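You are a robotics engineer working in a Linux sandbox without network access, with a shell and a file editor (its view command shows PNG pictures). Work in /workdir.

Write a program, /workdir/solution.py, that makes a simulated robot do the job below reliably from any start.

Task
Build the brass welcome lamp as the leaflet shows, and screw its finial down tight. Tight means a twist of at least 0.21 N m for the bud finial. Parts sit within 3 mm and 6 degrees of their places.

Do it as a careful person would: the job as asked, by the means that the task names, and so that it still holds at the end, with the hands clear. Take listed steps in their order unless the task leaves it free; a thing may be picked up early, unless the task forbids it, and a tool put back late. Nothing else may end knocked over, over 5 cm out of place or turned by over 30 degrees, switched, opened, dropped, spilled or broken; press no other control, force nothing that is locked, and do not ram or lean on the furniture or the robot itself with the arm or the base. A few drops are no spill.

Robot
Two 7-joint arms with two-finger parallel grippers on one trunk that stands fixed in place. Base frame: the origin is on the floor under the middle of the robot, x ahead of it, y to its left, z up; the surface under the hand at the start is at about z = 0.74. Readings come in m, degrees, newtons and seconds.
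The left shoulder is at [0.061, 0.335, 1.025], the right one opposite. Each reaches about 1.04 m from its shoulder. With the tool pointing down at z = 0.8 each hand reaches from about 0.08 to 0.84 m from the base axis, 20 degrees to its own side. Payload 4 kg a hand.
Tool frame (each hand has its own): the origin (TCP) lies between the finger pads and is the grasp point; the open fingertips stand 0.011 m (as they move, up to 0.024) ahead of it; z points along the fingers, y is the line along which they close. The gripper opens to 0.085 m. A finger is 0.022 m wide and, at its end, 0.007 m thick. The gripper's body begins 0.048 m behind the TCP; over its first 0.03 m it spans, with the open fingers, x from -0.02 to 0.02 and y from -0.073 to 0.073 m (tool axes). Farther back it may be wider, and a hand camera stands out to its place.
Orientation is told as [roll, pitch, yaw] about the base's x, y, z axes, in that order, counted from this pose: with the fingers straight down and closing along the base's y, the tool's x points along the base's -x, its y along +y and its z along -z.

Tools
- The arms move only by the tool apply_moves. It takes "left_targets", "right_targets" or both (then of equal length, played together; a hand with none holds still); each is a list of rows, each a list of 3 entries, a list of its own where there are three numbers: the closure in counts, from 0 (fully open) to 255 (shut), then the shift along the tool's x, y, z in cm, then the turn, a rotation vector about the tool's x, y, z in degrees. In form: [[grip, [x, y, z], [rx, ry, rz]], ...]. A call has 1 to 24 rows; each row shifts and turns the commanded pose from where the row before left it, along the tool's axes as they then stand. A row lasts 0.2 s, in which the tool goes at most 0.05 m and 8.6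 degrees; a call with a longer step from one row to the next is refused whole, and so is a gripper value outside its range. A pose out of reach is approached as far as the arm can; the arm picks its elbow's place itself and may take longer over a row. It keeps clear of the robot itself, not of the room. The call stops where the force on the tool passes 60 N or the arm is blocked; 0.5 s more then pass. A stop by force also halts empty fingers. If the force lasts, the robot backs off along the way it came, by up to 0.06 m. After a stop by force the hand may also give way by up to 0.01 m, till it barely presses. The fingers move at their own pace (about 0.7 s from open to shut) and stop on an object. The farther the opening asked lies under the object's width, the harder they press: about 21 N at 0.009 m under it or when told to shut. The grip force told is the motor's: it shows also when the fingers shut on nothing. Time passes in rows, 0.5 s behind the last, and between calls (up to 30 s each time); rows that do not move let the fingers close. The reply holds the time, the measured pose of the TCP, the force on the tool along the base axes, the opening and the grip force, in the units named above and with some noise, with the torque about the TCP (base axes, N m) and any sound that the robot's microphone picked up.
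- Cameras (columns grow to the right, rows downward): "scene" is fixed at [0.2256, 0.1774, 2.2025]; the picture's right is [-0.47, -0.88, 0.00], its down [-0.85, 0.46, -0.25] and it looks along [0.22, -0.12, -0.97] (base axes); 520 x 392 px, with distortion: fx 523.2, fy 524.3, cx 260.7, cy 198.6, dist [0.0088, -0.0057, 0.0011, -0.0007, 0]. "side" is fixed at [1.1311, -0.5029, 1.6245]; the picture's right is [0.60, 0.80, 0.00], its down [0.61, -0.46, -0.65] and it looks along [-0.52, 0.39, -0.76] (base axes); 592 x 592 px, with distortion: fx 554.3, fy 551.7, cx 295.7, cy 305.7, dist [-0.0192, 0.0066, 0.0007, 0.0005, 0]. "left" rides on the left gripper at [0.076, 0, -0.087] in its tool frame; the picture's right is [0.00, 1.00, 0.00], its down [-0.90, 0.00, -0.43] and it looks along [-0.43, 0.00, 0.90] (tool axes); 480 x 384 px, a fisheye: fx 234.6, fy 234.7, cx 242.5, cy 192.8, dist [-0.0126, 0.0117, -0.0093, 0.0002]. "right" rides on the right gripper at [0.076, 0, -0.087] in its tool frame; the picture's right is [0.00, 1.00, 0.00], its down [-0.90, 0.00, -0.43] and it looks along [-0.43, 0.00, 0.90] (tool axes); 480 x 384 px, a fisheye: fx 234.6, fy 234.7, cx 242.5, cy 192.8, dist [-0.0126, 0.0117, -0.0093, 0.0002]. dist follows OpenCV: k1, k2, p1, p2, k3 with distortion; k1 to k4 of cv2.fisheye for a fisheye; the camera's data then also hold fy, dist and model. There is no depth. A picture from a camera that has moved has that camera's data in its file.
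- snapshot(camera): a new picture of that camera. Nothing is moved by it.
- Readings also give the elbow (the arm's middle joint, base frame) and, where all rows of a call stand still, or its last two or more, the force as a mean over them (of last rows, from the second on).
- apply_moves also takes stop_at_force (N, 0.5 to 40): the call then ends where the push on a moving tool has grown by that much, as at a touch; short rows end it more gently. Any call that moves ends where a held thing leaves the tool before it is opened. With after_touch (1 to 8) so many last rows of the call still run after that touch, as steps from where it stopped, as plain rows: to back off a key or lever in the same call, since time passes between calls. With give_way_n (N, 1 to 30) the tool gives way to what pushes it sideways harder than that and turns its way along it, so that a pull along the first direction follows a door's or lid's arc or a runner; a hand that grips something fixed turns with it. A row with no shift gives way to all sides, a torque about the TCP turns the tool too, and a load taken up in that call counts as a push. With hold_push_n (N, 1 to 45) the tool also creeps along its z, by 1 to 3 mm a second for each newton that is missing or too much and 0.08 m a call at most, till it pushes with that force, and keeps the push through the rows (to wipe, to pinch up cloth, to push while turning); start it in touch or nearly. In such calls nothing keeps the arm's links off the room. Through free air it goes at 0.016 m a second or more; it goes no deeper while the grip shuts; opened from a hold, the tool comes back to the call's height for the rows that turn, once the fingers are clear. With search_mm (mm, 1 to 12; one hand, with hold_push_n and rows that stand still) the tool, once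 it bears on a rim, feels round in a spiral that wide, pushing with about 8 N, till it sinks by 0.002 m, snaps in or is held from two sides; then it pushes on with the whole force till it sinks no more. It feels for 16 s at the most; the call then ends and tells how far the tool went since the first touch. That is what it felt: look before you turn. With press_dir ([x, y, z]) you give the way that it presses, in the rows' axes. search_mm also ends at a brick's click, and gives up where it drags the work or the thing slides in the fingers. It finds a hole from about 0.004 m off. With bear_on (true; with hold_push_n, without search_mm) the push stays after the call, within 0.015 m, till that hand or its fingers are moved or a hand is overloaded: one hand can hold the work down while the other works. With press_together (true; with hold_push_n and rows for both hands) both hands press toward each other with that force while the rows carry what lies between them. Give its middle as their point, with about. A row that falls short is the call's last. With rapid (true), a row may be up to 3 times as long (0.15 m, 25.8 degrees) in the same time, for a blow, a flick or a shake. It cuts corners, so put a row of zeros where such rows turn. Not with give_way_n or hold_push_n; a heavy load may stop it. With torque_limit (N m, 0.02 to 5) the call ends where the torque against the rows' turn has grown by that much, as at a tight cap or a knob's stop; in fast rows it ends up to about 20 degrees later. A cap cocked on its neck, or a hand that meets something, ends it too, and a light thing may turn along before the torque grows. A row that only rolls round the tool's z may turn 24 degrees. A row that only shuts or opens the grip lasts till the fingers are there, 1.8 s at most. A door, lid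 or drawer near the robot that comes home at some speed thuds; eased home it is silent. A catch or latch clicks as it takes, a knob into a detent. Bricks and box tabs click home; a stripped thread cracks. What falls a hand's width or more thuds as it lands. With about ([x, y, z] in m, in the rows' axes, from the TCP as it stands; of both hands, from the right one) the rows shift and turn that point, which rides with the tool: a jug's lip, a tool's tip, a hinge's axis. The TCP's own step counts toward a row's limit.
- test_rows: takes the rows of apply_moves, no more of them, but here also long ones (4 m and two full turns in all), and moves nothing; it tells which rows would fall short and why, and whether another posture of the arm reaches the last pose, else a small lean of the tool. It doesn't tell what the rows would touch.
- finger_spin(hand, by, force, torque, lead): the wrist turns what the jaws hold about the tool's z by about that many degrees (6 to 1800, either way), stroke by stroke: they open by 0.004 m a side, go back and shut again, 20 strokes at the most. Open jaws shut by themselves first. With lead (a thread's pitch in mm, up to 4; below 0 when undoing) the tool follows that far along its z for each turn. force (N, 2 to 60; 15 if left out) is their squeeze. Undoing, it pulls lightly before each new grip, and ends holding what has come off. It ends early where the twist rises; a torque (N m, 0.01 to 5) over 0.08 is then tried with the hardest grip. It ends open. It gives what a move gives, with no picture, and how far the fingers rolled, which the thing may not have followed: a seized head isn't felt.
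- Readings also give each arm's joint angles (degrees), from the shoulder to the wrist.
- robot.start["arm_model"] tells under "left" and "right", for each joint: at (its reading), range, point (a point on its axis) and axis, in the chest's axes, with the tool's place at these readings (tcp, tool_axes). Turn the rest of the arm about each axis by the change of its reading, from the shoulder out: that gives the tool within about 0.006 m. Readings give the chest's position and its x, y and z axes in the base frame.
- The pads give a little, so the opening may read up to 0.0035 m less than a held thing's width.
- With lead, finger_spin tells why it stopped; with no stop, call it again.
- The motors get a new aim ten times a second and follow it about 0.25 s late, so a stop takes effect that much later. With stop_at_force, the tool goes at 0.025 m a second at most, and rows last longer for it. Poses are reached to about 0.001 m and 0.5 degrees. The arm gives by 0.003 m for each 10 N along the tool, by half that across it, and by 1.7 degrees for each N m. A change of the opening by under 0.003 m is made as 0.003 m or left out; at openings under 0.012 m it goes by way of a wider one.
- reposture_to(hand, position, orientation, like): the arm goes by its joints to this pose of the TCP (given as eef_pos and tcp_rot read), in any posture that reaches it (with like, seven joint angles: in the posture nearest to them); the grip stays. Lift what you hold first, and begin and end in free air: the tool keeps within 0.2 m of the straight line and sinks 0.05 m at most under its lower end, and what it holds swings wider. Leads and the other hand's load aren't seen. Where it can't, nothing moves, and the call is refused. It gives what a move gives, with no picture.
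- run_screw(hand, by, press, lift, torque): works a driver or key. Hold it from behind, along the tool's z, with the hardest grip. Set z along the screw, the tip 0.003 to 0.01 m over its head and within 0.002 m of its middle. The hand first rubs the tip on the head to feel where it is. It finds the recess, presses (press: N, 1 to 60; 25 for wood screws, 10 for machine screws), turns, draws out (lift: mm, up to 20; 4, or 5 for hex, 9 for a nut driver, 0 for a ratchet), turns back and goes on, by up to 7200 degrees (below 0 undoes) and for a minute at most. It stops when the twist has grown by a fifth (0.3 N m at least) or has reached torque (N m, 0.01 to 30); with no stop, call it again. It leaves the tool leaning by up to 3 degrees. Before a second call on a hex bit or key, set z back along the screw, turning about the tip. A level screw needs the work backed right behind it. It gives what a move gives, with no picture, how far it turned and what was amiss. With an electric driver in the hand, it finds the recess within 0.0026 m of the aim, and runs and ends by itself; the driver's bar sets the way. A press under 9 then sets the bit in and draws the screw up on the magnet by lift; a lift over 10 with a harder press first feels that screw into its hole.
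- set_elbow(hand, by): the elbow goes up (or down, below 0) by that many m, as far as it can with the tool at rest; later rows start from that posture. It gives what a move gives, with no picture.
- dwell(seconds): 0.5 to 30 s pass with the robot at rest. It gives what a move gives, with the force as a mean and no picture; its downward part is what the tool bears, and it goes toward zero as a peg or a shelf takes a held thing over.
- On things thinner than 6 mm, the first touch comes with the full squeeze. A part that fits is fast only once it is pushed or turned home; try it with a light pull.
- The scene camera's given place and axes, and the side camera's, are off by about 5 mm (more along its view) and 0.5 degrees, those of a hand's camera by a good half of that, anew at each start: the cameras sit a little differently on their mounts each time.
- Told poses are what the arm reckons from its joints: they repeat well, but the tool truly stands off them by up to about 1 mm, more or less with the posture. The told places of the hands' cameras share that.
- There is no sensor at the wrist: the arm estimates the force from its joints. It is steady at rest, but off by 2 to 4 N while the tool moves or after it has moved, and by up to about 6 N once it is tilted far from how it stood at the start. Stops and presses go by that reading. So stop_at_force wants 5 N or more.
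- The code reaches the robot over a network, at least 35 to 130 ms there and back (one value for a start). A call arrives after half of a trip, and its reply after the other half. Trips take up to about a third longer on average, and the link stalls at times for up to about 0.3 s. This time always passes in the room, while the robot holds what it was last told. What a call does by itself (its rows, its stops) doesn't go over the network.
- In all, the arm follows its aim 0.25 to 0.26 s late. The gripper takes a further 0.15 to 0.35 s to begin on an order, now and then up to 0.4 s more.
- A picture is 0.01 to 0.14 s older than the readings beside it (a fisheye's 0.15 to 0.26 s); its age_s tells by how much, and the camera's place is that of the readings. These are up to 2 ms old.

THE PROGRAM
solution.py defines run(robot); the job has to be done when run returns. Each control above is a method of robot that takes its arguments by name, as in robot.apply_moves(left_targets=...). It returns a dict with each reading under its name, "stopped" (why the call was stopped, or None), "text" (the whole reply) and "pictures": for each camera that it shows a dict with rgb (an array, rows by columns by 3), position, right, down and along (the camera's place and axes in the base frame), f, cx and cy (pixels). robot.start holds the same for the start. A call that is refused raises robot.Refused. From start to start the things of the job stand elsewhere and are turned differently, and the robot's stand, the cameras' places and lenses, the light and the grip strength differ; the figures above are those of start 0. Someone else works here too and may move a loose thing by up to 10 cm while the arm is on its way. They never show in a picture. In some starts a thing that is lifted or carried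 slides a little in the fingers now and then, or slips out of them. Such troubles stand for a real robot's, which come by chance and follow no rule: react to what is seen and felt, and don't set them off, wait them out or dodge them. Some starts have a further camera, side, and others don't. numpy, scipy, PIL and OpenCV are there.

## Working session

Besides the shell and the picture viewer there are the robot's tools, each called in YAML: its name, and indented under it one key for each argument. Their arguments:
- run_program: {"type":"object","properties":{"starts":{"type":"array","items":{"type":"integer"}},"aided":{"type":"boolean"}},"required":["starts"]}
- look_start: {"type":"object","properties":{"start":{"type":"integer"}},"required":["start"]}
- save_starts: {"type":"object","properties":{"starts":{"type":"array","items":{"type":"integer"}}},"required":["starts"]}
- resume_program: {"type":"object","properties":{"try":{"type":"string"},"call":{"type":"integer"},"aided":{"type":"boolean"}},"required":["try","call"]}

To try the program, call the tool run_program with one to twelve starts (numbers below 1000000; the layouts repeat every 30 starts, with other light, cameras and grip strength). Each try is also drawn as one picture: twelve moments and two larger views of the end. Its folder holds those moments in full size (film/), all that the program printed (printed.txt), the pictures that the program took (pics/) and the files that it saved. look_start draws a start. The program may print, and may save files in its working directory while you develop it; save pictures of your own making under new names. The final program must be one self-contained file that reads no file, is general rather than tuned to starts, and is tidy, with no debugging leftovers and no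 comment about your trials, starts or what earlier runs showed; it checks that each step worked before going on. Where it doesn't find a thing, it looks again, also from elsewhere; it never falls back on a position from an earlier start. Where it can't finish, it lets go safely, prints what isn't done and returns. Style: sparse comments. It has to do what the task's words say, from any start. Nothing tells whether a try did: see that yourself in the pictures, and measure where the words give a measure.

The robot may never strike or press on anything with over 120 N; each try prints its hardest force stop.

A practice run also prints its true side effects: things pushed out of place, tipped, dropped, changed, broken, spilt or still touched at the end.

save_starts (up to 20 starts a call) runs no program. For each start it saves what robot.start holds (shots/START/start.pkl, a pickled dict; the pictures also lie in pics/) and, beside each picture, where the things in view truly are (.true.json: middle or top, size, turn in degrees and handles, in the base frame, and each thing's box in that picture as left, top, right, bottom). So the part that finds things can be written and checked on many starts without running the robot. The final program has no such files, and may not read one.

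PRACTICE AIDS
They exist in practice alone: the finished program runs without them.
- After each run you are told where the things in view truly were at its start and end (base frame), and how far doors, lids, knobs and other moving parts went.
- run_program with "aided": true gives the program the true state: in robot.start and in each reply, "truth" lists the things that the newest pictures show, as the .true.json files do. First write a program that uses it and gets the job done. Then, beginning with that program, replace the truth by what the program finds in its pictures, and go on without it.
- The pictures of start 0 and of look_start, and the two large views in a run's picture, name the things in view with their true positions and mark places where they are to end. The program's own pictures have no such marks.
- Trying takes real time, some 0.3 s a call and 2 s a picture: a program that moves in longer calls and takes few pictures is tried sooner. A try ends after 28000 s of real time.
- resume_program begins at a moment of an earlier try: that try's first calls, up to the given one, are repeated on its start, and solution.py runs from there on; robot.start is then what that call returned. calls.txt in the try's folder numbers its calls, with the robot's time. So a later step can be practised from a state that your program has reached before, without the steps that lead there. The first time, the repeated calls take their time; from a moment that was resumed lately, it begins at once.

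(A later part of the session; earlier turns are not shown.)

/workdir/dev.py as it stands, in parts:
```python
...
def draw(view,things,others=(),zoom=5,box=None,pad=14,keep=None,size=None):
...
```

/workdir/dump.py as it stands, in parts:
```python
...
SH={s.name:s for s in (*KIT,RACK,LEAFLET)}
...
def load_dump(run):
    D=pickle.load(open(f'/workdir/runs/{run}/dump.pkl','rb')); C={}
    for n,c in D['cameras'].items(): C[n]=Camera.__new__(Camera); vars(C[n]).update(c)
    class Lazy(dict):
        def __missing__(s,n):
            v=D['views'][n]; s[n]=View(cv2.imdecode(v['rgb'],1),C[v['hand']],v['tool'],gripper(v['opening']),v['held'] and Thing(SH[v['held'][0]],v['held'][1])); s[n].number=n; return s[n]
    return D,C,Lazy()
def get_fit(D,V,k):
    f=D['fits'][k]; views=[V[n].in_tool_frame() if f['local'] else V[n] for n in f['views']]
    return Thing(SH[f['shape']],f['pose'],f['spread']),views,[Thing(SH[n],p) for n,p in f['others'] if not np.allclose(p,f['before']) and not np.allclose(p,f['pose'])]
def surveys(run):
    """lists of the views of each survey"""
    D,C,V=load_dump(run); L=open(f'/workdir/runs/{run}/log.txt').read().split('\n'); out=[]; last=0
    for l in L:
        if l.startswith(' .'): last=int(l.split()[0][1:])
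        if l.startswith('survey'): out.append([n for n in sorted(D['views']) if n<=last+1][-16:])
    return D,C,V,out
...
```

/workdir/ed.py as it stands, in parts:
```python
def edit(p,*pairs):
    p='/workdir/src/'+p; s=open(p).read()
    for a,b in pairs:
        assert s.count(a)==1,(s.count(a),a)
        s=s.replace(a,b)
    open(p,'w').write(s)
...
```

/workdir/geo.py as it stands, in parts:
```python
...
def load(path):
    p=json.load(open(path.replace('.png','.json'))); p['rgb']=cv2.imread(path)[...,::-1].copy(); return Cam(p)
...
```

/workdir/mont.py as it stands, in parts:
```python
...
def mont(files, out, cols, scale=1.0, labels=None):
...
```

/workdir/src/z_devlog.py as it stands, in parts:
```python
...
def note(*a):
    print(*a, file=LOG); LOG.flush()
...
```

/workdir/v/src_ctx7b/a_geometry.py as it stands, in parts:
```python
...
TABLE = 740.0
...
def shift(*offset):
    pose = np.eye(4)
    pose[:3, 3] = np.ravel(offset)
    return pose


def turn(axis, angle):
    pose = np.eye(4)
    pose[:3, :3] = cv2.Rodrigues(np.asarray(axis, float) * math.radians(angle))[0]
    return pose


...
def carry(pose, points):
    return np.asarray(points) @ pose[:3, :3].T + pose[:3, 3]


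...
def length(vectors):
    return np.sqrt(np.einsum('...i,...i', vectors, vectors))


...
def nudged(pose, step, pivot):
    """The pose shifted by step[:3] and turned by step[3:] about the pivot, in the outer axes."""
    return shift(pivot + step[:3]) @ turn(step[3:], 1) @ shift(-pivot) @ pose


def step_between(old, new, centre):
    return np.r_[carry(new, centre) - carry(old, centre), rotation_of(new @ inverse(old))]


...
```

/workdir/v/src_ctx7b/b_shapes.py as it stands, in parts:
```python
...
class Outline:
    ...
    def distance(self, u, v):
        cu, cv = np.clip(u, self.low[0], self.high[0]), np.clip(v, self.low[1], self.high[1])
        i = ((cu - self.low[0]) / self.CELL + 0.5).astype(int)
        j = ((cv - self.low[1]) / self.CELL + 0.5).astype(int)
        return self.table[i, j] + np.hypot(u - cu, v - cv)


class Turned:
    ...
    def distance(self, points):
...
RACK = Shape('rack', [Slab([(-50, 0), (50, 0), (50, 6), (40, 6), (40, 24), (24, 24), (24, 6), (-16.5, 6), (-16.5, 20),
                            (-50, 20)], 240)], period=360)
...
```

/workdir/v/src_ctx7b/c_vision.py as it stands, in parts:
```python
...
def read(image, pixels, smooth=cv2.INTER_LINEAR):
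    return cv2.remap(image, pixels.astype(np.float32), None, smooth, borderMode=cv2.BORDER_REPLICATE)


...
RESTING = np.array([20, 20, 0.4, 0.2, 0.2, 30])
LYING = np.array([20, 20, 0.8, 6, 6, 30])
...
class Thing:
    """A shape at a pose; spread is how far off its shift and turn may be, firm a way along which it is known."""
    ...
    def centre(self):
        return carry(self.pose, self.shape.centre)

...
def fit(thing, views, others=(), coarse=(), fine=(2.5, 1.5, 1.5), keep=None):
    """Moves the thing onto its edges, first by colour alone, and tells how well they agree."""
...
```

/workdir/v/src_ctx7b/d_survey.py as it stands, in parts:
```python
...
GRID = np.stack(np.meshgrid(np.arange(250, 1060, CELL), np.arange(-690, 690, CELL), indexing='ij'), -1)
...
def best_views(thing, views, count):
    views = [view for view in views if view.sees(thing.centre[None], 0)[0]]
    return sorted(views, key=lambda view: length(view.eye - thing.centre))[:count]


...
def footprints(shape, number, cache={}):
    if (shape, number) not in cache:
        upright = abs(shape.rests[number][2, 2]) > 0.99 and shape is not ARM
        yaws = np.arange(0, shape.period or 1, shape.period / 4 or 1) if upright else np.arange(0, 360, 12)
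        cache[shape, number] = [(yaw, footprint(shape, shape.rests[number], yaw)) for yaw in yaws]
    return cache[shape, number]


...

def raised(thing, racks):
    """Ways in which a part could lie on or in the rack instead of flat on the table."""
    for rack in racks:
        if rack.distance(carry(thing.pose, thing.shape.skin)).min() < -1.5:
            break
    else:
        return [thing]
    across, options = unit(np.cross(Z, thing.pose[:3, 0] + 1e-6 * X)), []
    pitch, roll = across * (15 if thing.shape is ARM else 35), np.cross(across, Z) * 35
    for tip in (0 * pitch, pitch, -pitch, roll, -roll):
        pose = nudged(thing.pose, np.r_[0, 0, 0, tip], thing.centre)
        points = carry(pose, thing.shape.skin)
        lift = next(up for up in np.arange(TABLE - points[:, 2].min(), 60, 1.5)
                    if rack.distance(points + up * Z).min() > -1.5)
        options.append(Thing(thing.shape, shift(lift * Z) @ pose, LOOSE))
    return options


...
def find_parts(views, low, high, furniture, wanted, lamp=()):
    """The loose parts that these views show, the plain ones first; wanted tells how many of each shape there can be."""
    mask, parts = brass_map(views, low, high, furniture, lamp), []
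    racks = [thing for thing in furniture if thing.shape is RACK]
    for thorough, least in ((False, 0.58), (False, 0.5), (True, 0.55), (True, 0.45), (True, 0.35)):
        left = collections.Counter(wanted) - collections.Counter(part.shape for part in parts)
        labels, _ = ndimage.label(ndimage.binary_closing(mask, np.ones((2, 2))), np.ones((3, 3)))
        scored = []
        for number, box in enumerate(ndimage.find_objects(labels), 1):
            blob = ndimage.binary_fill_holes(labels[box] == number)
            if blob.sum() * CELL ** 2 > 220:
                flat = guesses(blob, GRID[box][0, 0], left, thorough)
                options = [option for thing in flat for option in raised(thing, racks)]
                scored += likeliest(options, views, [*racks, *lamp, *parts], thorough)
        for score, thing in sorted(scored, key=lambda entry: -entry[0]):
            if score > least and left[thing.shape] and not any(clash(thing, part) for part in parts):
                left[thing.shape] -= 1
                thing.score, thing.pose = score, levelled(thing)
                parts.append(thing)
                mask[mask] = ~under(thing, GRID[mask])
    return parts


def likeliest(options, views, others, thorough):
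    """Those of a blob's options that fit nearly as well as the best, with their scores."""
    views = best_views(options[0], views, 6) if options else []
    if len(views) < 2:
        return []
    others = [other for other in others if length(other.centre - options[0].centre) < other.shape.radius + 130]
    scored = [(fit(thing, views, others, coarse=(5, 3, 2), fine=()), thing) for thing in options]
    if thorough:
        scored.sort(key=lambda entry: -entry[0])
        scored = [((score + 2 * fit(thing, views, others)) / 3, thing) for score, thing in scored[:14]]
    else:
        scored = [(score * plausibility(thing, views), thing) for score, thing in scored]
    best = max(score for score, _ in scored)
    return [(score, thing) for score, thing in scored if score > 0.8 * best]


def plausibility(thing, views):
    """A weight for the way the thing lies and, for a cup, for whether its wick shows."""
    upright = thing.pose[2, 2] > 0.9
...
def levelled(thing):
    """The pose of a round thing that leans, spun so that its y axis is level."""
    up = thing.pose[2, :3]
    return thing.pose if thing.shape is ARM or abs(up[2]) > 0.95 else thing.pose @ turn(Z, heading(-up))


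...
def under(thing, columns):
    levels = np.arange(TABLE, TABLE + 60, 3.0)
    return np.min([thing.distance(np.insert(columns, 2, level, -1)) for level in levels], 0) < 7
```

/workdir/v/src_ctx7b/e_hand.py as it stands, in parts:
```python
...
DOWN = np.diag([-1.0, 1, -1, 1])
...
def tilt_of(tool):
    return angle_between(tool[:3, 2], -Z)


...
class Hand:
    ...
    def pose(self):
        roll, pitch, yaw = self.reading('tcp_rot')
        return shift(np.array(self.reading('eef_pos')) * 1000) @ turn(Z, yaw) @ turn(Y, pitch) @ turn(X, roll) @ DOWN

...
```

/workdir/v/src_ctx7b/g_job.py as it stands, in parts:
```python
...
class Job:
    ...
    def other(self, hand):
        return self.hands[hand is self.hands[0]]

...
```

```bash
cd /workdir && cat > t38.py <<'E'
from dump import *
D,C,V=load_dump('033_start48')
t0,v0,_=get_fit(D,V,39)
t,views,_=get_fit(D,V,42)
print(views[0].number,[v.number for v in views])
tool=V[views[0].number].tool
down=-tool[2,:3]
print('down in tool',down)
res=[]
for dz in (0,3,6,9,12):
  for dx in (-6,0,6):
    for pitch in (-15,0,15):
        tr=Thing(t0.shape,nudged(t0.pose,np.r_[dx,0,dz,0,pitch,0],np.zeros(3)),np.array([6,1.5,6,5,15,10]))
        s=fit(tr,views[-1:],[],coarse=(9,6,4,3))
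        res.append((s,dz,dx,pitch,tr))
res.sort(key=lambda r:-r[0])
for s,dz,dx,p,tr in res[:8]: print('%.2f'%s,dz,dx,p,step_between(t0.pose,tr.pose,t0.shape.centre))
ims=[draw(v0[0],[t0],box=np.array([0,0,479,383]),zoom=1.5),draw(views[-1],[t0],box=np.array([0,0,479,383]),zoom=1.5),draw(views[-1],[res[0][-1]],box=np.array([0,0,479,383]),zoom=1.5),draw(views[0],[res[0][-1]],box=np.array([0,0,479,383]),zoom=1.5)]
mont(ims,'v/d.png',2)
E
python3 t38.py
```

```text
359 [359, 362, 365]
down in tool [0.65 0.   0.76]
0.77 3 6 0 [ 3.84 -0.14  3.33  0.96 -1.4   1.4 ]
0.77 6 0 0 [ 3.81 -0.14  3.36  0.99 -1.43  1.42]
0.77 9 0 0 [ 3.79 -0.12  3.39  1.   -1.44  1.42]
0.77 3 6 -15 [ 3.78 -0.13  3.35  0.96 -1.46  1.4 ]
0.77 9 6 0 [ 3.83 -0.13  3.37  1.   -1.4   1.42]
0.76 3 0 0 [ 3.81 -0.13  3.33  0.97 -1.42  1.4 ]
0.76 12 0 -15 [ 3.73 -0.11  3.46  0.98 -1.48  1.4 ]
0.76 9 0 -15 [ 3.74 -0.13  3.42  0.97 -1.47  1.41]
```

View /workdir/v/d.png

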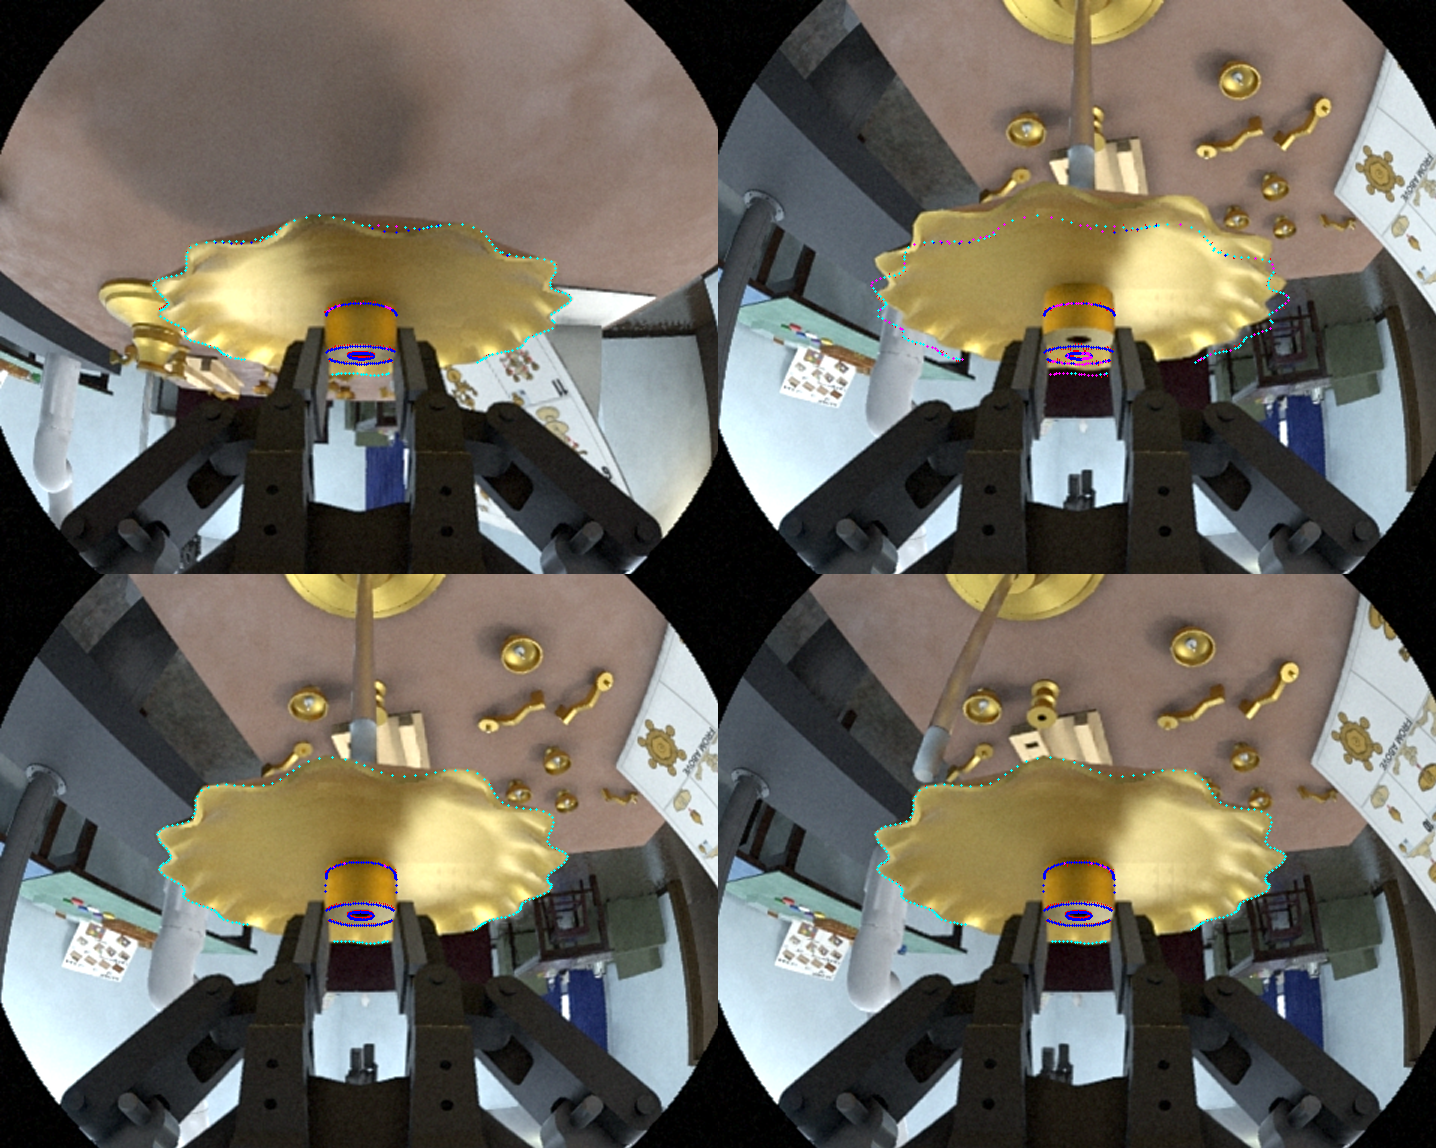

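```bash
cd /workdir && for r in runs/02[05]_* runs/03[23]_*; do echo "== $r: slid $(grep -c '^SLID' $r/log.txt) picks $(grep -cE '^(ADD|SET ASIDE|HAND OVER)' $r/log.txt)"; grep -E '^(STEP|ADD|SET ASIDE)|left the tool|lost what' $r/log.txt | grep -B1 -E 'left the tool|lost what' | grep -v '^--' | cut -c1-130; done
```

```text
== runs/020_start0: slid 0 picks 1
== runs/020_start2: slid 0 picks 26
ADD hub cap [385.  340.8 747.1] left [63.  73.   0.3] cost 0.64 way [0. 0. 1.]
 .730 l appl 24  t1057 [385.8 341.  908.1] F [ 0.5 -0.6  1.3] w51.2 M [-0.08, -0.11, -0.12]  row 4 (left hand): the held thing lef
SETBACK the left hand lost what it held
ADD oil cup [ 801.8 -340.9  753. ] right [38.  52.   0.1] cost 0.38 way [0. 0. 1.]
 .1262 r appl 24  t2009 [ 782.6 -344.   987.7] F [-0.6 -0.2 -0.2] w26.5 M [0.06, 0.13, -0.12] q [-12  51  17  44  -2  70 -32] [ -6
SETBACK the right hand lost what it held
== runs/020_start3: slid 0 picks 27
== runs/020_start4: slid 0 picks 13
== runs/020_start5: slid 0 picks 26
== runs/020_start6: slid 0 picks 11
== runs/025_start0: slid 0 picks 26
ADD oil cup [ 569.9 -531.4  755.8] right [38.  52.   0.7] cost 1.17 way [0. 0. 1.]
 .1574 r appl 24  t2900 [ 578.6 -521.   897.6] F [-0.6 -0.8  2.8] w26.5 M [0.08, -0.17, -0.19]  row 3 (right hand): the held thing
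SETBACK the right hand lost what it held
== runs/025_start10: slid 0 picks 24
== runs/025_start11: slid 0 picks 10
== runs/025_start7: slid 0 picks 22
== runs/025_start8: slid 0 picks 5
ADD ball sleeve [717.2 123.2 760. ] left [38.  52.   0.5] cost 0.72 way [0. 0. 1.]
 .217 l appl 18  t326 [659.3 112.6 998.5] F [0.3 2.9 0.8] w26.4 M [-0.09, -0.19, 0.09]  row 10 (left hand): the held thing left th
SETBACK the left hand lost what it held
== runs/025_start9: slid 0 picks 20
== runs/032_start42: slid 0 picks 26
== runs/032_start45: slid 1 picks 24
== runs/032_start47: slid 0 picks 23
== runs/032_start49: slid 4 picks 28
ADD bell sleeve [447.6 181.  757.6] left [29.4 43.4  0.5] cost 0.65 way [0. 0. 1.]
 .136 l appl 8  t201 [454.5 189.3 825. ] F [-1.  -1.3 -0.7] w17.6 M [0.31, 0.15, -0.31]  row 6 (left hand): the held thing left th
SETBACK the left hand lost what it held 
ADD oil cup [ 666.6 -162.6  752.9] left [38.  52.   0.1] cost 0.44 way [0. 0. 1.]
 .1224 l appl 1  t1870 [ 664.1 -158.9  838.2] F [ 0.4 -1.  -1.8] w26.4 M [0.04, 0.0, -0.26] q [-32  63 -17  45  16  53   0] [-38  
SETBACK the left hand lost what it held 
ADD oil cup [731.1 -55.5 752.8] left [38.  52.   0.1] cost 0.36 way [0. 0. 1.]
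 .1302 l appl 24  t1990 [712.9 -44.5 984.4] F [ 0.8 -0.5 -1.3] w26.4 M [0.04, 0.05, -0.08] q [-26  53 -14  40  12  68  -4] [-30  5
SETBACK the left hand lost what it held 
== runs/033_start43: slid 2 picks 34
ADD arm [ 530.8 -599.5  751.4] right [ 6.6 19.6  0. ] cost 0.29 way [0. 0. 1.]
 .619 r appl 8  t895 [ 536.6 -592.1  832.3] F [1.  2.2 0.1] w0.0 M [-0.3, -0.01, -0.2] q [-25  47 -23  83  37  62  58] [-38  45   
SETBACK the right hand lost what it held 
ADD oil cup [ 647.  -275.1  752.9] right [38.  52.   0.3] cost 0.54 way [0. 0. 1.]
 .1172 r appl 14  t1873 [ 649.6 -265.7  933.1] F [-0.2  1.2 -0.1] w25.5 M [-0.05, -0.1, -0.19]  row 5 (right hand): the held thing
SETBACK the right hand lost what it held 
SET ASIDE oil cup [ 752.7 -399.6  752.9] to [ 430.3 -165.7] right (38, 52.0, 0.1322314049586777) can_add tilt 0 0
 .1289 r appl 8  t2040 [ 750.1 -405.6  832.7] F [-0.8  1.5 -0.6] w26.2 M [-0.26, -0.34, -0.22] q [ -9  60 -15  52  35  68  91] [-1
SETBACK the right hand lost what it held 
== runs/033_start44: slid 1 picks 25
== runs/033_start46: slid 4 picks 23
== runs/033_start48: slid 4 picks 6
STEP survey call 365 cpu 58 clock 424 MB 299
 .368 l appl 23  t548 [ 542.4  145.  1050.4] F [-1.2  0.7 -0.9] w14.1 M [-0.28, -0.13, 0.11]  row 6 (left hand): the held thing le
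== runs/033_start50: slid 6 picks 26
ADD oil cup [672.9  72.7 752.8] left [38. 52.  0.] cost 0.31 way [0. 0. 1.]
 .897 l appl 21  t1389 [656.6  78.2 940.7] F [-0.6 -1.   1.7] w26.0 M [0.31, -0.19, -0.13]  row 5 (left hand): the held thing left
SETBACK the left hand lost what it held 
ADD oil cup [ 427.8 -525.8  753. ] right [38. 52.  0.] cost 0.33 way [0. 0. 1.]
 .974 r appl 24  t1493 [ 435.5 -413.2  872.4] F [ 0.3 -3.2 -0.3] w26.4 M [0.55, -0.03, -0.1]  row 6 (right hand): the held thing l
SETBACK the right hand lost what it held 
== runs/033_start51: slid 3 picks 23
```

```bash
cd /workdir && python3 - <<'E'
import glob,re,numpy as np
np.set_printoptions(precision=1,suppress=True)
for f in sorted(glob.glob('runs/03[23]_*/log.txt')):
    L=open(f).read().split('\n'); out=[]
    for i,l in enumerate(L):
        if l.startswith('SLID'):
            g=float(l.split()[1]); v=np.array(l[l.index('[')+1:l.index(']')].split(),float)
            name=re.search(r'check_hold (.*) score (\S+)',L[i-2])
            if np.linalg.norm(v[:3])>2 or np.linalg.norm(v[3:])>3: out.append('%s %s g%.2f %s'%(name.group(1),name.group(2),g,v))
    print(f.split('/')[1],len(out)); print('\n'.join('    '+o for o in out))
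E
```

```text
032_start42 0

032_start45 0

032_start47 0

032_start49 2
    arm 0.74 g0.42 [ 0.3 -0.   4.4 -0.7 -3.6  0.2]
    oil cup 0.72 g0.25 [-0.9  0.2  1.9 -2.5 -0.9  2.6]
033_start43 2
    large dish 0.75 g0.48 [ 2.1  0.4  1.7  2.2 -1.9  3.3]
    ball sleeve 0.77 g0.20 [ 0.4  0.1  0.9 -0.1  5.   0. ]
033_start44 1
    arm 0.82 g0.21 [ 0.3  0.1  2.4 -0.6  3.7 -0.1]
033_start46 3
    arm 0.69 g0.14 [-0.9 -0.1  2.6  0.1  1.6  0.1]
    small dish 0.72 g0.15 [-0.8  0.3  2.2 -0.2 -0.3 -0.1]
    oil cup 0.71 g0.18 [-1.1 -0.   1.3 -0.5  3.5 -0.2]
033_start48 2
    bell sleeve 0.71 g0.39 [ 1.7  0.1  2.7 -0.8  6.4  0.6]
    large dish 0.29 g0.10 [ 0.4  1.   1.9  0.7  0.4 -2.6]
033_start50 4
    ball sleeve 0.62 g0.11 [ 0.5  0.   2.1  0.1 -1.6 -0.1]
    arm 0.72 g0.13 [-0.4  0.   1.9 -0.2  3.2  0. ]
    arm 0.61 g0.11 [ 1.6  0.1 -2.6 -0.5  0.6  0. ]
    oil cup 0.74 g0.14 [ 1.8 -0.3 -2.  -0.3  0.5 -0.3]
033_start51 1
    bell sleeve 0.73 g0.45 [ 1.9  0.1  4.3  0.6  7.  -0.6]
```

```bash
cd /workdir && cat > t39.py <<'E'
from dump import *
import multiprocessing as mp
def survey_states(run):
    D,C,V,S=surveys(run); st=pickle.load(open(f'/workdir/runs/{run}/states.pkl','rb'))
    for ns in S:
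        later=[k for k in sorted(st) if k>=ns[-1]]
        if later:
            s=st[later[0]]; T={k:[Thing(SH[n],p,sp) for n,p,sp in v] for k,v in s['things'].items()}
            yield ns[-1],[V[n] for n in ns],T,s
def go(run):
    out=[]
    for n,views,T,s in survey_states(run):
        for p in T['loose']:
            t=Thing(p.shape,p.pose,p.spread); vs=best_views(t,views,6)
            others=[o for o in T['loose']+T['lamp']+T['furniture'] if o is not p and length(o.centre-p.centre)<o.shape.radius+130]
            c=fit(t,vs,others,coarse=(5,3,2),fine=()); f=fit(t,vs,others)
            out.append((p.shape.name,f,c,run,n,p.centre.round(),round(tilt_of(p.pose@DOWN))))
    return out
if __name__=='__main__':
    runs=[os.path.basename(r) for r in sorted(glob.glob('runs/03[23]_*'))]
    R=sum(mp.Pool(3).map(go,runs),[])
    pickle.dump(R,open('v/t39.pkl','wb'))
    for name in SH:
        r=sorted([x for x in R if x[0]==name],key=lambda x:x[1])
        if r:
            print(name,len(r),'fine pct',np.percentile([x[1] for x in r],[0,5,25,50,100]))
            for x in r[:14]:
                if x[1]<0.5: print('    %.2f %.2f'%x[1:3],*x[3:])
E
nproc; time python3 t39.py
```

```text
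2
bell sleeve 17 fine pct [0.51 0.69 0.78 0.79 0.83]
large dish 23 fine pct [0.8  0.81 0.84 0.91 0.94]
ball sleeve 23 fine pct [0.65 0.66 0.68 0.7  0.73]
hub 23 fine pct [0.61 0.61 0.64 0.66 0.79]
arm 139 fine pct [0.7  0.72 0.76 0.78 0.86]
hub cap 24 fine pct [0.78 0.82 0.83 0.85 0.89]
spool sleeve 24 fine pct [0.76 0.76 0.78 0.81 0.84]
small dish 24 fine pct [0.72 0.73 0.8  0.81 0.86]
finial 25 fine pct [0.58 0.58 0.6  0.62 0.7 ]
oil cup 177 fine pct [0.53 0.63 0.67 0.69 0.8 ]
real	0m30.288s
user	0m45.410s
sys	0m2.301s
```

```bash
cd /workdir && cat ed.py && python3 - <<'E'
from ed import *
edit('d_survey.py',
('''                mask[mask] = ~under(thing, GRID[mask])
    return parts
''','''                mask[mask] = ~under(thing, GRID[mask])
    for part in parts:
        second_look(part, views, [*racks, *lamp, *parts])
    return parts


def second_look(part, views, others):
    """Tries all other ways of lying for a part that fits poorly, and tells whether one has taken its place."""
    shape, place, others = part.shape, shift(*part.centre[:2], TABLE), [other for other in others if other is not part]
    present = max((score for score, _ in likeliest([Thing(shape, part.pose, part.spread)], views, others, True)),
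                  default=1)
    if present > 0.72:
        return False
    flat = [Thing(shape, place @ turn(Z, yaw) @ rest, LYING if abs(rest[2, 2]) < 0.9 else RESTING)
            for number, rest in enumerate(shape.rests) for yaw, _ in footprints(shape, number)[::2]]
    options = [option for thing in flat for option in raised(thing, others)]
    score, best = max(likeliest(options, views, others, True), key=lambda entry: entry[0], default=(0, None))
    note('SECOND LOOK', shape.name, part.centre, '%.2f %.2f' % (present, score), round(tilt_of(part.pose @ DOWN)), best and round(tilt_of(best.pose @ DOWN)))  #DEV
    if score > present + 0.05:
        part.pose, part.spread = levelled(best), best.spread
    return score > present + 0.05
'''),
('''def raised(thing, racks):
    """Ways in which a part could lie on or in the rack instead of flat on the table."""
    for rack in racks:
        if rack.distance(carry(thing.pose, thing.shape.skin)).min() < -1.5:
            break
    else:
        return [thing]
''','''def raised(thing, others):
    """Ways in which a part could lie on or in the rack instead of flat on the table."""
    rack = next((other for other in others if other.shape is RACK), None)
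    if rack is None or rack.distance(carry(thing.pose, thing.shape.skin)).min() > -1.5:
        return [thing]
'''))
E
cat > t40.py <<'E'
from t39 import *
import dev
def go(run):
    out=[]
    for n,views,T,s in survey_states(run):
        for p in T['loose']:
            L=[]; dev.note=lambda *a: L.append(a); t0=time.process_time()
            r=second_look(p,views,T['loose']+T['lamp']+T['furniture'])
            if L: out.append((run,n,r,L[0][1:],round(time.process_time()-t0,1)))
    return out
if __name__=='__main__':
    runs=[os.path.basename(r) for r in sorted(glob.glob('runs/03[23]_*'))]
    R=sum(mp.Pool(2).map(go,runs),[])
    print(len(R), sum(r[-1] for r in R))
    for r in R:
        a,b=map(float,r[3][2].split())
        if b>a+0.02 or a<0.62: print(*r)
E
time python3 t40.py
```

```text
def edit(p,*pairs):
    p='/workdir/src/'+p; s=open(p).read()
    for a,b in pairs:
        assert s.count(a)==1,(s.count(a),a)
        s=s.replace(a,b)
    open(p,'w').write(s)
def between(p,start,end,new):
    p='/workdir/src/'+p; s=open(p).read(); assert s.count(start)==1,(s.count(start),start)
    a=s.index(start); b=s.index(end,a+1) if end else len(s)
    open(p,'w').write(s[:a]+new+s[b:])
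137 260.4
032_start42 60 False ('arm', array([ 488.94, -245.1 ,  753.35]), '0.63 0.67', 59, 89) 10.2
032_start45 60 True ('hub', array([572.87, 447.09, 752.71]), '0.69 0.77', 0, 0) 1.4
033_start43 1347 True ('oil cup', array([ 722.23, -393.54,  752.93]), '0.62 0.73', 0, 61) 1.4
033_start43 1419 True ('oil cup', array([ 721.98, -393.49,  752.92]), '0.63 0.74', 0, 61) 1.5
033_start43 1490 True ('oil cup', array([ 721.76, -393.46,  752.99]), '0.63 0.73', 0, 61) 1.4
033_start43 1561 True ('oil cup', array([ 722.18, -393.45,  752.91]), '0.63 0.75', 0, 60) 1.5
033_start43 1634 True ('oil cup', array([ 721.95, -393.62,  752.91]), '0.61 0.75', 0, 61) 1.5
033_start43 1706 True ('oil cup', array([ 721.65, -393.56,  752.98]), '0.63 0.74', 0, 62) 1.4
033_start43 1777 True ('oil cup', array([ 722.29, -393.51,  752.91]), '0.62 0.74', 0, 61) 1.3
033_start43 1848 True ('oil cup', array([ 722.18, -393.56,  752.91]), '0.62 0.74', 0, 62) 1.3
033_start44 60 False ('finial', array([ 868.93, -145.79,  756.02]), '0.64 0.67', 90, 131) 1.2
033_start44 60 False ('oil cup', array([828.86,  10.42, 755.28]), '0.49 0.52', 58, 85) 1.8
033_start48 60 True ('bell sleeve', array([424.47,  99.02, 761.64]), '0.56 0.78', 12, 0) 1.7
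033_start48 255 True ('hub', array([399.01, 389.01, 752.69]), '0.72 0.80', 0, 0) 1.5
033_start48 424 True ('hub', array([398.77, 389.35, 752.7 ]), '0.72 0.81', 0, 0) 1.5
033_start48 481 True ('hub', array([398.96, 389.18, 752.7 ]), '0.71 0.80', 0, 0) 1.5
033_start48 481 False ('finial', array([420.17, 526.21, 756.  ]), '0.63 0.66', 90, 84) 1.2
033_start48 537 True ('hub', array([399.01, 389.19, 752.72]), '0.71 0.80', 0, 0) 1.4
033_start48 593 True ('hub', array([399.2 , 389.03, 752.69]), '0.70 0.78', 0, 0) 1.5
033_start48 649 False ('finial', array([420.08, 526.27, 755.99]), '0.63 0.66', 90, 84) 1.1
033_start50 1031 False ('oil cup', array([651.39, 160.43, 753.21]), '0.57 0.57', 180, 180) 2.1
033_start51 156 False ('finial', array([423.34, 525.48, 763.96]), '0.60 0.60', 0, 0) 0.9
real	2m38.559s
user	4m52.950s
sys	0m1.500s
```

```bash
cd /workdir && grep -v '^ \.' runs/033_start44/log.txt | grep -E '^(survey|SETBACK|SET ASIDE|BOLDER|TIGHT|SITE)' | cut -c1-900 | awk '{ if ($1=="survey") print substr($0,1,900); else print substr($0,1,160)}' | head -30; grep -n -B14 -A3 'TIGHT False' runs/033_start44/log.txt | cut -c1-330 | head -60
```

```text
survey [('ball sleeve', 586, 171, 760, 0.75, 0), ('oil cup', 471, 46, 753, 0.75, 0), ('oil cup', 706, -483, 753, 0.74, 0), ('hub', 587, 425, 752, 0.7, 0), ('bell sleeve', 947, 356, 757, 0.67, 0), ('oil cup', 532, -36, 753, 0.67, 0), ('foot', 677, 24, 858, 0.63, 0), ('oil cup', 619, -98, 753, 0.63, 0), ('small dish', 728, 423, 750, 0.62, 0), ('oil cup', 497, -293, 753, 0.61, 0), ('hub cap', 483, 290, 747, 0.58, 0), ('spool sleeve', 574, 94, 763, 0.58, 0), ('arm', 568, -368, 764, 0.56, 12), ('large dish', 784, 236, 749, 0.56, 0), ('finial', 869, -146, 756, 0.55, 90), ('arm', 680, -200, 751, 0.55, 16), ('arm', 793, -239, 751, 0.52, 16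), ('arm', 595, -281, 758, 0.53, 1), ('arm', 712, -81, 751, 0.52, 16), ('arm', 490, -131, 751, 0.5, 16), ('oil cup', 829, 10, 755, 0.5, 58)] [array([ 1.1,  3.5,  2.1,  0. , -0.3,  0.1]), array([-2.6,  1.8,  2.7, -0.2, -0.5, -0.1])] [array([ 430., -573.]), array
SITE [676.6  24.4] [541.2  64.8]
SET ASIDE oil cup [470.8  45.5 752.7] to [615.8 285.3] left (38, 52.0, 0.0) can_take tilt 0 0
SITE [676.6  24.4] [541.2  64.8]
SET ASIDE spool sleeve [573.6  93.8 762.6] to [481.7 518.3] left (28, 42.0, 0.0) can_take tilt 0 0
SITE [676.6  24.4] [541.2  64.8]
SITE [548.9  65.3] [548.9  65.3]
SET ASIDE finial [ 868.9 -145.8  756. ] to [ 519.9 -512.3] right (32, 46.0, 0.37438016528925616) can_take tilt 90 90
SETBACK the fingers did not shut on the finial 
survey [('oil cup', 615, 285, 753, 1.12, 0), ('oil cup', 497, -293, 753, 1.06, 0), ('oil cup', 707, -483, 753, 1.04, 0), ('oil cup', 619, -97, 753, 1.03, 0), ('oil cup', 533, -37, 753, 0.96, 0), ('spool sleeve', 482, 518, 763, 0.83, 0), ('hub', 587, 426, 753, 0.82, 0), ('ball sleeve', 586, 171, 760, 0.82, 0), ('arm', 792, -236, 751, 0.81, 16), ('bell sleeve', 947, 356, 758, 0.8, 0), ('arm', 712, -84, 751, 0.79, 16), ('foot', 549, 66, 858, 0.78, 0), ('finial', 822, 18, 756, 0.77, 90), ('arm', 680, -199, 751, 0.75, 16), ('small dish', 728, 424, 750, 0.7, 0), ('hub cap', 483, 290, 747, 0.66, 0), ('arm', 487, -128, 751, 0.66, 16), ('arm', 567, -366, 764, 0.65, 6), ('arm', 594, -279, 764, 0.6, 16), ('oil cup', 855, -144, 753, 1.08, 0), ('large dish', 784, 237, 749, 0.54, 0)] [array([ 1.1,  3.5,  2.1,  0. , -0.3,  0.1]), array([-2.6,  1.8,  2.7, -0.2, -0.5, -0.1])] [array([ 430., -570.]), arra
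SITE [549.2  65.9] [549.2  65.9]
SET ASIDE finial [822.  18. 756.] to [502.1 258.8] left (32, 46.0, 0.7302479338842974) can_add tilt 90 0
TIGHT False -0.8944175340113816
TIGHT False -0.9609864452518195
TIGHT False -0.8740218346455322
TIGHT False -0.8249666340489057
TIGHT False -0.8954179426758628
TIGHT False -1.1002619611468845
TIGHT True -0.9579619110245403
survey [] [array([ 1.1,  3.5,  2.1,  0. , -0.3,  0.1]), array([-2.6,  1.8,  2.7, -0.2, -0.5, -0.1])] [array([ 430., -570.]), array([1054.,  630.])] [('leaflet', array([904.,  63.]), 0), ('rack', array([ 590.2, -260.2]), 0)]
1032- .934 l appl 4 {'stop_at_force': 6} t1473 [548.8  64.7 999.8] F [ 1.1 -0.5 -0.6] w45.6 M [0.14, 0.15, 0.25]   
1033- .935 l appl 1  t1474 [548.9  64.7 999.7] F [ 1.1 -0.5 -0.5] w45.6 M [0.15, 0.14, 0.25]   
1034-fit 188 confirm finial score 0.68 at [548.8  65.9 963.2] moved [ 0.   0.1 -0.4  0.3 -0.  -0. ] doubt [0.41, 0.21, 0.62]
1035- .937 l appl 1  t1474 [549.   64.7 997.6] F [ 1.  -1.9 -2.7] w45.6 M [0.34, 0.12, 0.18]   
1036- .938 l appl 1  t1476 [549.1  65.2 997.8] F [ 1.  -2.  -1.7] w31.3 M [0.32, 0.05, 0.12]   
1037- .939 l fing 0 {'by': 540, 'force': 20, 'torque': 0.252, 'lead': 1.0} t1488 [549.2  65.2 997.9] F [ 1.9  1.  -1. ] w47.3 M [-0.15, 0.3, 0.04]  the twist at the wrist rose to the torque asked for fingers rolled: 2.0 | strokes: 2 | stopped: the twist at the wrist rose to the torque asked for
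1038- .940 l fing 0 {'by': 40, 'force': 20, 'torque': 0.42, 'lead': 1.0} t1494 [549.2  65.  998. ] F [ 2.3 -1.2 -3. ] w46.7 M [0.16, 0.41, -0.2] q [-22  37 -13  63   9  81  27] [-29  37   0  64   1  81  32]  fingers rolled: 40.0 | strokes: 1
1039- .941 l fing 0 {'by': 20, 'force': 20, 'torque': 0.273, 'lead': 1.0} t1500 [549.   65.2 998.1] F [ 0.7 -1.8 -2.5] w47.3 M [0.24, 0.08, 0.04] q [-20  38 -17  63  12  82  45] [-29  37   0  63   1  81  52]  fingers rolled: 20.0 | strokes: 1
1040- .942 l appl 1  t1501 [549.   65.2 998.1] F [ 0.7 -1.6 -2.6] w47.3 M [0.21, 0.08, 0.04] q [-20  38 -17  63  12  82  45] [-29  37   0  63   1  81  52]  
1041- .943 l appl 5  t1502 [ 549.3   64.9 1038.3] F [ 1.7  0.2 -1.7] w47.3 M [-0.05, 0.2, 0.13] q [-21  37 -17  57  12  88  46] [-29  36   0  57   1  88  52]  
1042- .944 l appl 1  t1503 [ 549.4   65.1 1037.8] F [ 1.6  0.1 -1.6] w47.3 M [-0.05, 0.19, 0.12] q [-21  37 -17  57  12  88  46] [-29  36   0  57   1  88  52]  
1043- .946 l appl 2  t1504 [ 548.7   64.8 1057.9] F [ 0.3  0.  -2.2] w47.3 M [-0.01, 0.18, 0.0] q [-21  37 -17  53  12  92  46] [-29  36   0  54   1  91  52]  
1044- .947 l appl 1  t1505 [ 548.8   65.  1057.6] F [ 0.2  0.  -1.9] w47.3 M [-0.03, 0.16, -0.02] q [-21  37 -17  53  12  92  46] [-29  36   0  54   1  91  52]  
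1045-fit 189 tighten finial score 0.56 at [548.6  66.3 963.1] moved [-0.2  0.3 -0.1  0.1  0.2  0. ] doubt [0.26, 0.54, 0.84]
1046:TIGHT False -0.8944175340113816
1047-STEP oil cup call 948 cpu 102 clock 1537 MB 287
1048- .949 l appl 7  t1507 [ 549.2   65.6 1057.6] F [ 0.5 -1.  -0.4] w47.3 M [0.2, 0.24, -0.25]   
1049- .950 l appl 1  t1508 [ 549.2   65.7 1057.7] F [ 0.5 -1.  -0.4] w47.3 M [0.2, 0.27, -0.25]   
--
1057- .959 l appl 5 {'stop_at_force': 6} t1518 [548.5  65.6 998.3] F [ 0.  -0.5 -1.4] w47.3 M [0.09, 0.14, 0.03]   
1058- .960 l appl 1  t1518 [548.5  65.6 998.4] F [ 0.  -0.6 -1.2] w47.3 M [0.12, 0.16, 0.04]   
1059-fit 191 confirm finial score 0.64 at [548.6  66.4 962.9] moved [-0.1  0.  -0.   0.1  0.1  0. ] doubt [0.33, 0.35, 0.65]
1060- .962 l appl 1  t1519 [548.5  65.4 997.3] F [ 0.9  0.  -0.4] w47.3 M [0.03, 0.18, 0.01]   
1061- .963 l appl 1  t1520 [548.6  65.5 997.2] F [1.5 0.3 0.2] w31.6 M [0.08, 0.18, -0.01]   
1062- .964 l fing 0 {'by': 540, 'force': 20, 'torque': 0.252, 'lead': 1.0} t1532 [548.8  65.5 997.3] F [ 2.  -1.1 -0.9] w48.5 M [0.28, 0.42, 0.01] q [-23  38 -12  62   9  82  24] [-29  37   0  63   1  82  29] the twist at the wrist rose to the torque asked for fingers rolled: 11.0 | strokes: 2 | stopped: the twist at the wrist r
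1063- .965 l fing 0 {'by': 40, 'force': 20, 'torque': 0.42, 'lead': 1.0} t1539 [549.3  65.7 997.6] F [-1.1 -0.9 -3.5] w46.7 M [0.13, -0.21, 0.08] q [-18  39 -22  62  14  83  60] [-29  37   0  63   1  82  69]  fingers rolled: 40.0 | strokes: 1
1064- .966 l fing 0 {'by': 20, 'force': 20, 'torque': 0.273, 'lead': 1.0} t1545 [549.2  65.3 997.5] F [-0.6 -0.9 -1.1] w47.6 M [0.2, -0.06, -0.14] q [-17  40 -26  62  17  83  78] [-29  37   0  63   1  81  89]  fingers rolled: 20.0 | strokes: 1
1065- .967 l appl 1  t1545 [549.2  65.3 997.4] F [-0.6 -0.8 -1. ] w47.6 M [0.19, -0.06, -0.15] q [-17  40 -26  62  17  83  78] [-29  37   0  63   1  81  89]  
1066- .968 l appl 6  t1547 [ 548.6   65.4 1037.5] F [ 1.  -0.5 -3.6] w47.6 M [0.13, 0.15, -0.18] q [-17  39 -26  56  17  90  79] [-29  36   0  57   1  88  89]  
1067- .969 l appl 1  t1548 [ 548.6   65.4 1037.5] F [ 1.1 -0.7 -3.6] w47.6 M [0.14, 0.18, -0.18] q [-17  39 -26  56  17  90  79] [-29  36   0  57   1  88  89]  
1068- .971 l appl 2  t1549 [ 549.7   65.3 1057.1] F [ 0.4 -0.7 -2.9] w47.6 M [0.09, 0.22, -0.02] q [-18  39 -26  52  17  93  80] [-29  36   0  53   1  92  89]  
1069- .972 l appl 1  t1550 [ 549.4   65.3 1057.5] F [ 0.4  0.  -2.2] w47.6 M [-0.03, 0.25, -0.04] q [-18  39 -26  52  17  93  80] [-29  36   0  53   1  92  89]  
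1070-fit 192 tighten finial score 0.61 at [549.   66.6 963. ] moved [ 0.4  0.2  0.2  0.3 -0.2 -0. ] doubt [0.33, 0.49, 0.84]
1071:TIGHT False -0.9609864452518195
1072-STEP oil cup call 973 cpu 102 clock 1597 MB 287
1073- .974 l appl 10  t1552 [ 549.2   65.4 1057.6] F [ 1.2 -0.9 -3.4] w47.6 M [0.06, 0.21, 0.04] q [-23  37 -14  52  10  93  26] [-29  36   0  53   2  92  31]  
1074- .975 l appl 1  t1553 [ 549.2   65.3 1057.4] F [ 1.2 -1.2 -3.4] w47.6 M [0.14, 0.21, 0.01] q [-23  37 -14  52  10  93  26] [-29  36   0  53   2  92  31]  
--
1084-fit 194 confirm finial score 0.62 at [548.6  66.3 963. ] moved [-0.2 -0.1 -0.1 -0.   0.3  0. ] doubt [0.27, 0.42, 0.67]
1085- .987 l appl 1  t1564 [549.3  65.3 998. ] F [ 1.  -0.2 -2.4] w47.6 M [0.07, 0.18, -0.01] q [-22  38 -14  62  10  82  25] [-29  37   0  63   1  81  31]  
1086- .988 l appl 1  t1565 [548.9  64.8 996.6] F [ 1.4 -1.3 -1.3] w47.6 M [0.24, 0.35, 0.06] q [-22  38 -14  62   9  83  25] [-29  38   0  62   1  82  30]  
1087- .989 l appl 1  t1565 [549.7  65.2 996.9] F [ 0.  -2.1 -2.1] w47.6 M [0.33, 0.23, 0.02] q [-22  39 -14  61  10  83  26] [-29  38   0  62   1  83  31]  
1088- .990 l appl 1  t1567 [549.4  65.  997. ] F [-1.  -2.2 -2.6] w30.8 M [0.3, 0.25, 0.0] q [-22  39 -14  61  10  83  25] [-29  38   0  62   1  83  31]  
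1089- .991 l fing 0 {'by': 540, 'force': 20, 'torque': 0.252, 'lead': 1.0} t1579 [549.4  65.  997.2] F [ 2.2 -1.8 -3.2] w47.6 M [0.29, 0.28, 0.01] q [-22  39 -14  61  10  83  27] [-29  38   0  62   1  83  32] the twist at the wrist rose to the torque asked for fingers rolled: 1.0 | strokes: 2 | stopped: the twist at the wrist ro
1090- .992 l fing 0 {'by': 40, 'force': 20, 'torque': 0.42, 'lead': 1.0} t1585 [549.1  64.5 997.3] F [ 0.3 -0.4 -2.5] w46.7 M [0.12, 0.09, -0.13] q [-18  40 -23  61  16  84  63] [-29  38   0  62   1  83  72]  fingers rolled: 40.0 | strokes: 1
1091- .993 l fing 0 {'by': 20, 'force': 20, 'torque': 0.273, 'lead': 1.0} t1591 [549.4  64.9 997. ] F [ 2.   0.1 -2. ] w48.5 M [0.01, 0.23, 0.03] q [-16  40 -27  61  18  84  81] [-29  38   0  62   1  82  92]  fingers rolled: 20.0 | strokes: 1
1092- .994 l appl 1  t1592 [549.4  64.9 997. ] F [ 2.   0.2 -1.9] w48.5 M [-0.01, 0.23, 0.04] q [-16  40 -27  61  18  84  81] [-29  38   0  62   1  82  92]  
1093- .995 l appl 5  t1594 [ 549.2   65.2 1036.8] F [ 0.3 -0.7 -3.6] w48.5 M [0.14, 0.12, 0.04] q [-17  40 -27  55  18  91  82] [-29  37   0  56   1  89  92]  
1094- .996 l appl 1  t1594 [ 549.1   65.2 1036.8] F [ 0.3 -0.8 -3.6] w48.5 M [0.15, 0.15, 0.03] q [-17  40 -27  55  18  91  82] [-29  37   0  56   1  89  92]  
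1095- .998 l appl 2  t1595 [ 549.7   64.8 1058. ] F [ 2.3 -0.8 -2.5] w48.5 M [0.28, 0.57, -0.01] q [-18  39 -27  51  18  95  83] [-29  37   0  52   1  93  92]  
1096- .999 l appl 1  t1596 [ 549.7   64.8 1057.7] F [ 2.5 -0.6 -2.3] w48.5 M [0.26, 0.6, -0.03] q [-18  40 -27  51  18  95  83] [-29  37   0  52   1  93  92]  
1097-fit 195 tighten finial score 0.58 at [548.8  66.6 963.1] moved [ 0.2  0.3  0.1  0.1 -0.3 -0. ] doubt [0.36, 0.49, 0.83]
1098:TIGHT False -0.8740218346455322
1099-STEP oil cup call 1000 cpu 102 clock 1661 MB 287
1100- .1001 l appl 10  t1599 [ 549.6   65.2 1057.7] F [-0.1  0.1 -1.7] w48.5 M [-0.11, -0.05, 0.0] q [-23  37 -14  52  10  93  26] [-29  36   0  53   2  92  31]  
1101- .1002 l appl 1  t1600 [ 549.6   65.2 1057.7] F [-0.1  0.  -1.6] w45.2 M [-0.11, -0.07, 0.01] q [-23  37 -14  52  10  93  26] [-29  36   0  53   2  92  31]  
--
1109- .1011 l appl 3 {'stop_at_force': 6} t1609 [549.5  65.3 999.5] F [ 1.  -1.2  0.1] w45.2 M [0.12, 0.32, 0.08] q [-22  38 -14  62  10  83  25] [-29  37   0  62   1  82  30]  
1110- .1012 l appl 1  t1610 [549.5  65.2 999.3] F [ 1.  -1.2  0.1] w45.2 M [0.13, 0.32, 0.07] q [-22  38 -14  62  10  83  25] [-29  37   0  62   1  82  30]  
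1111-fit 197 confirm finial score 0.62 at [548.5  66.6 963.1] moved [-0.1 -0.  -0.   0.1  0.1  0. ] doubt [0.28, 0.42, 0.67]
```

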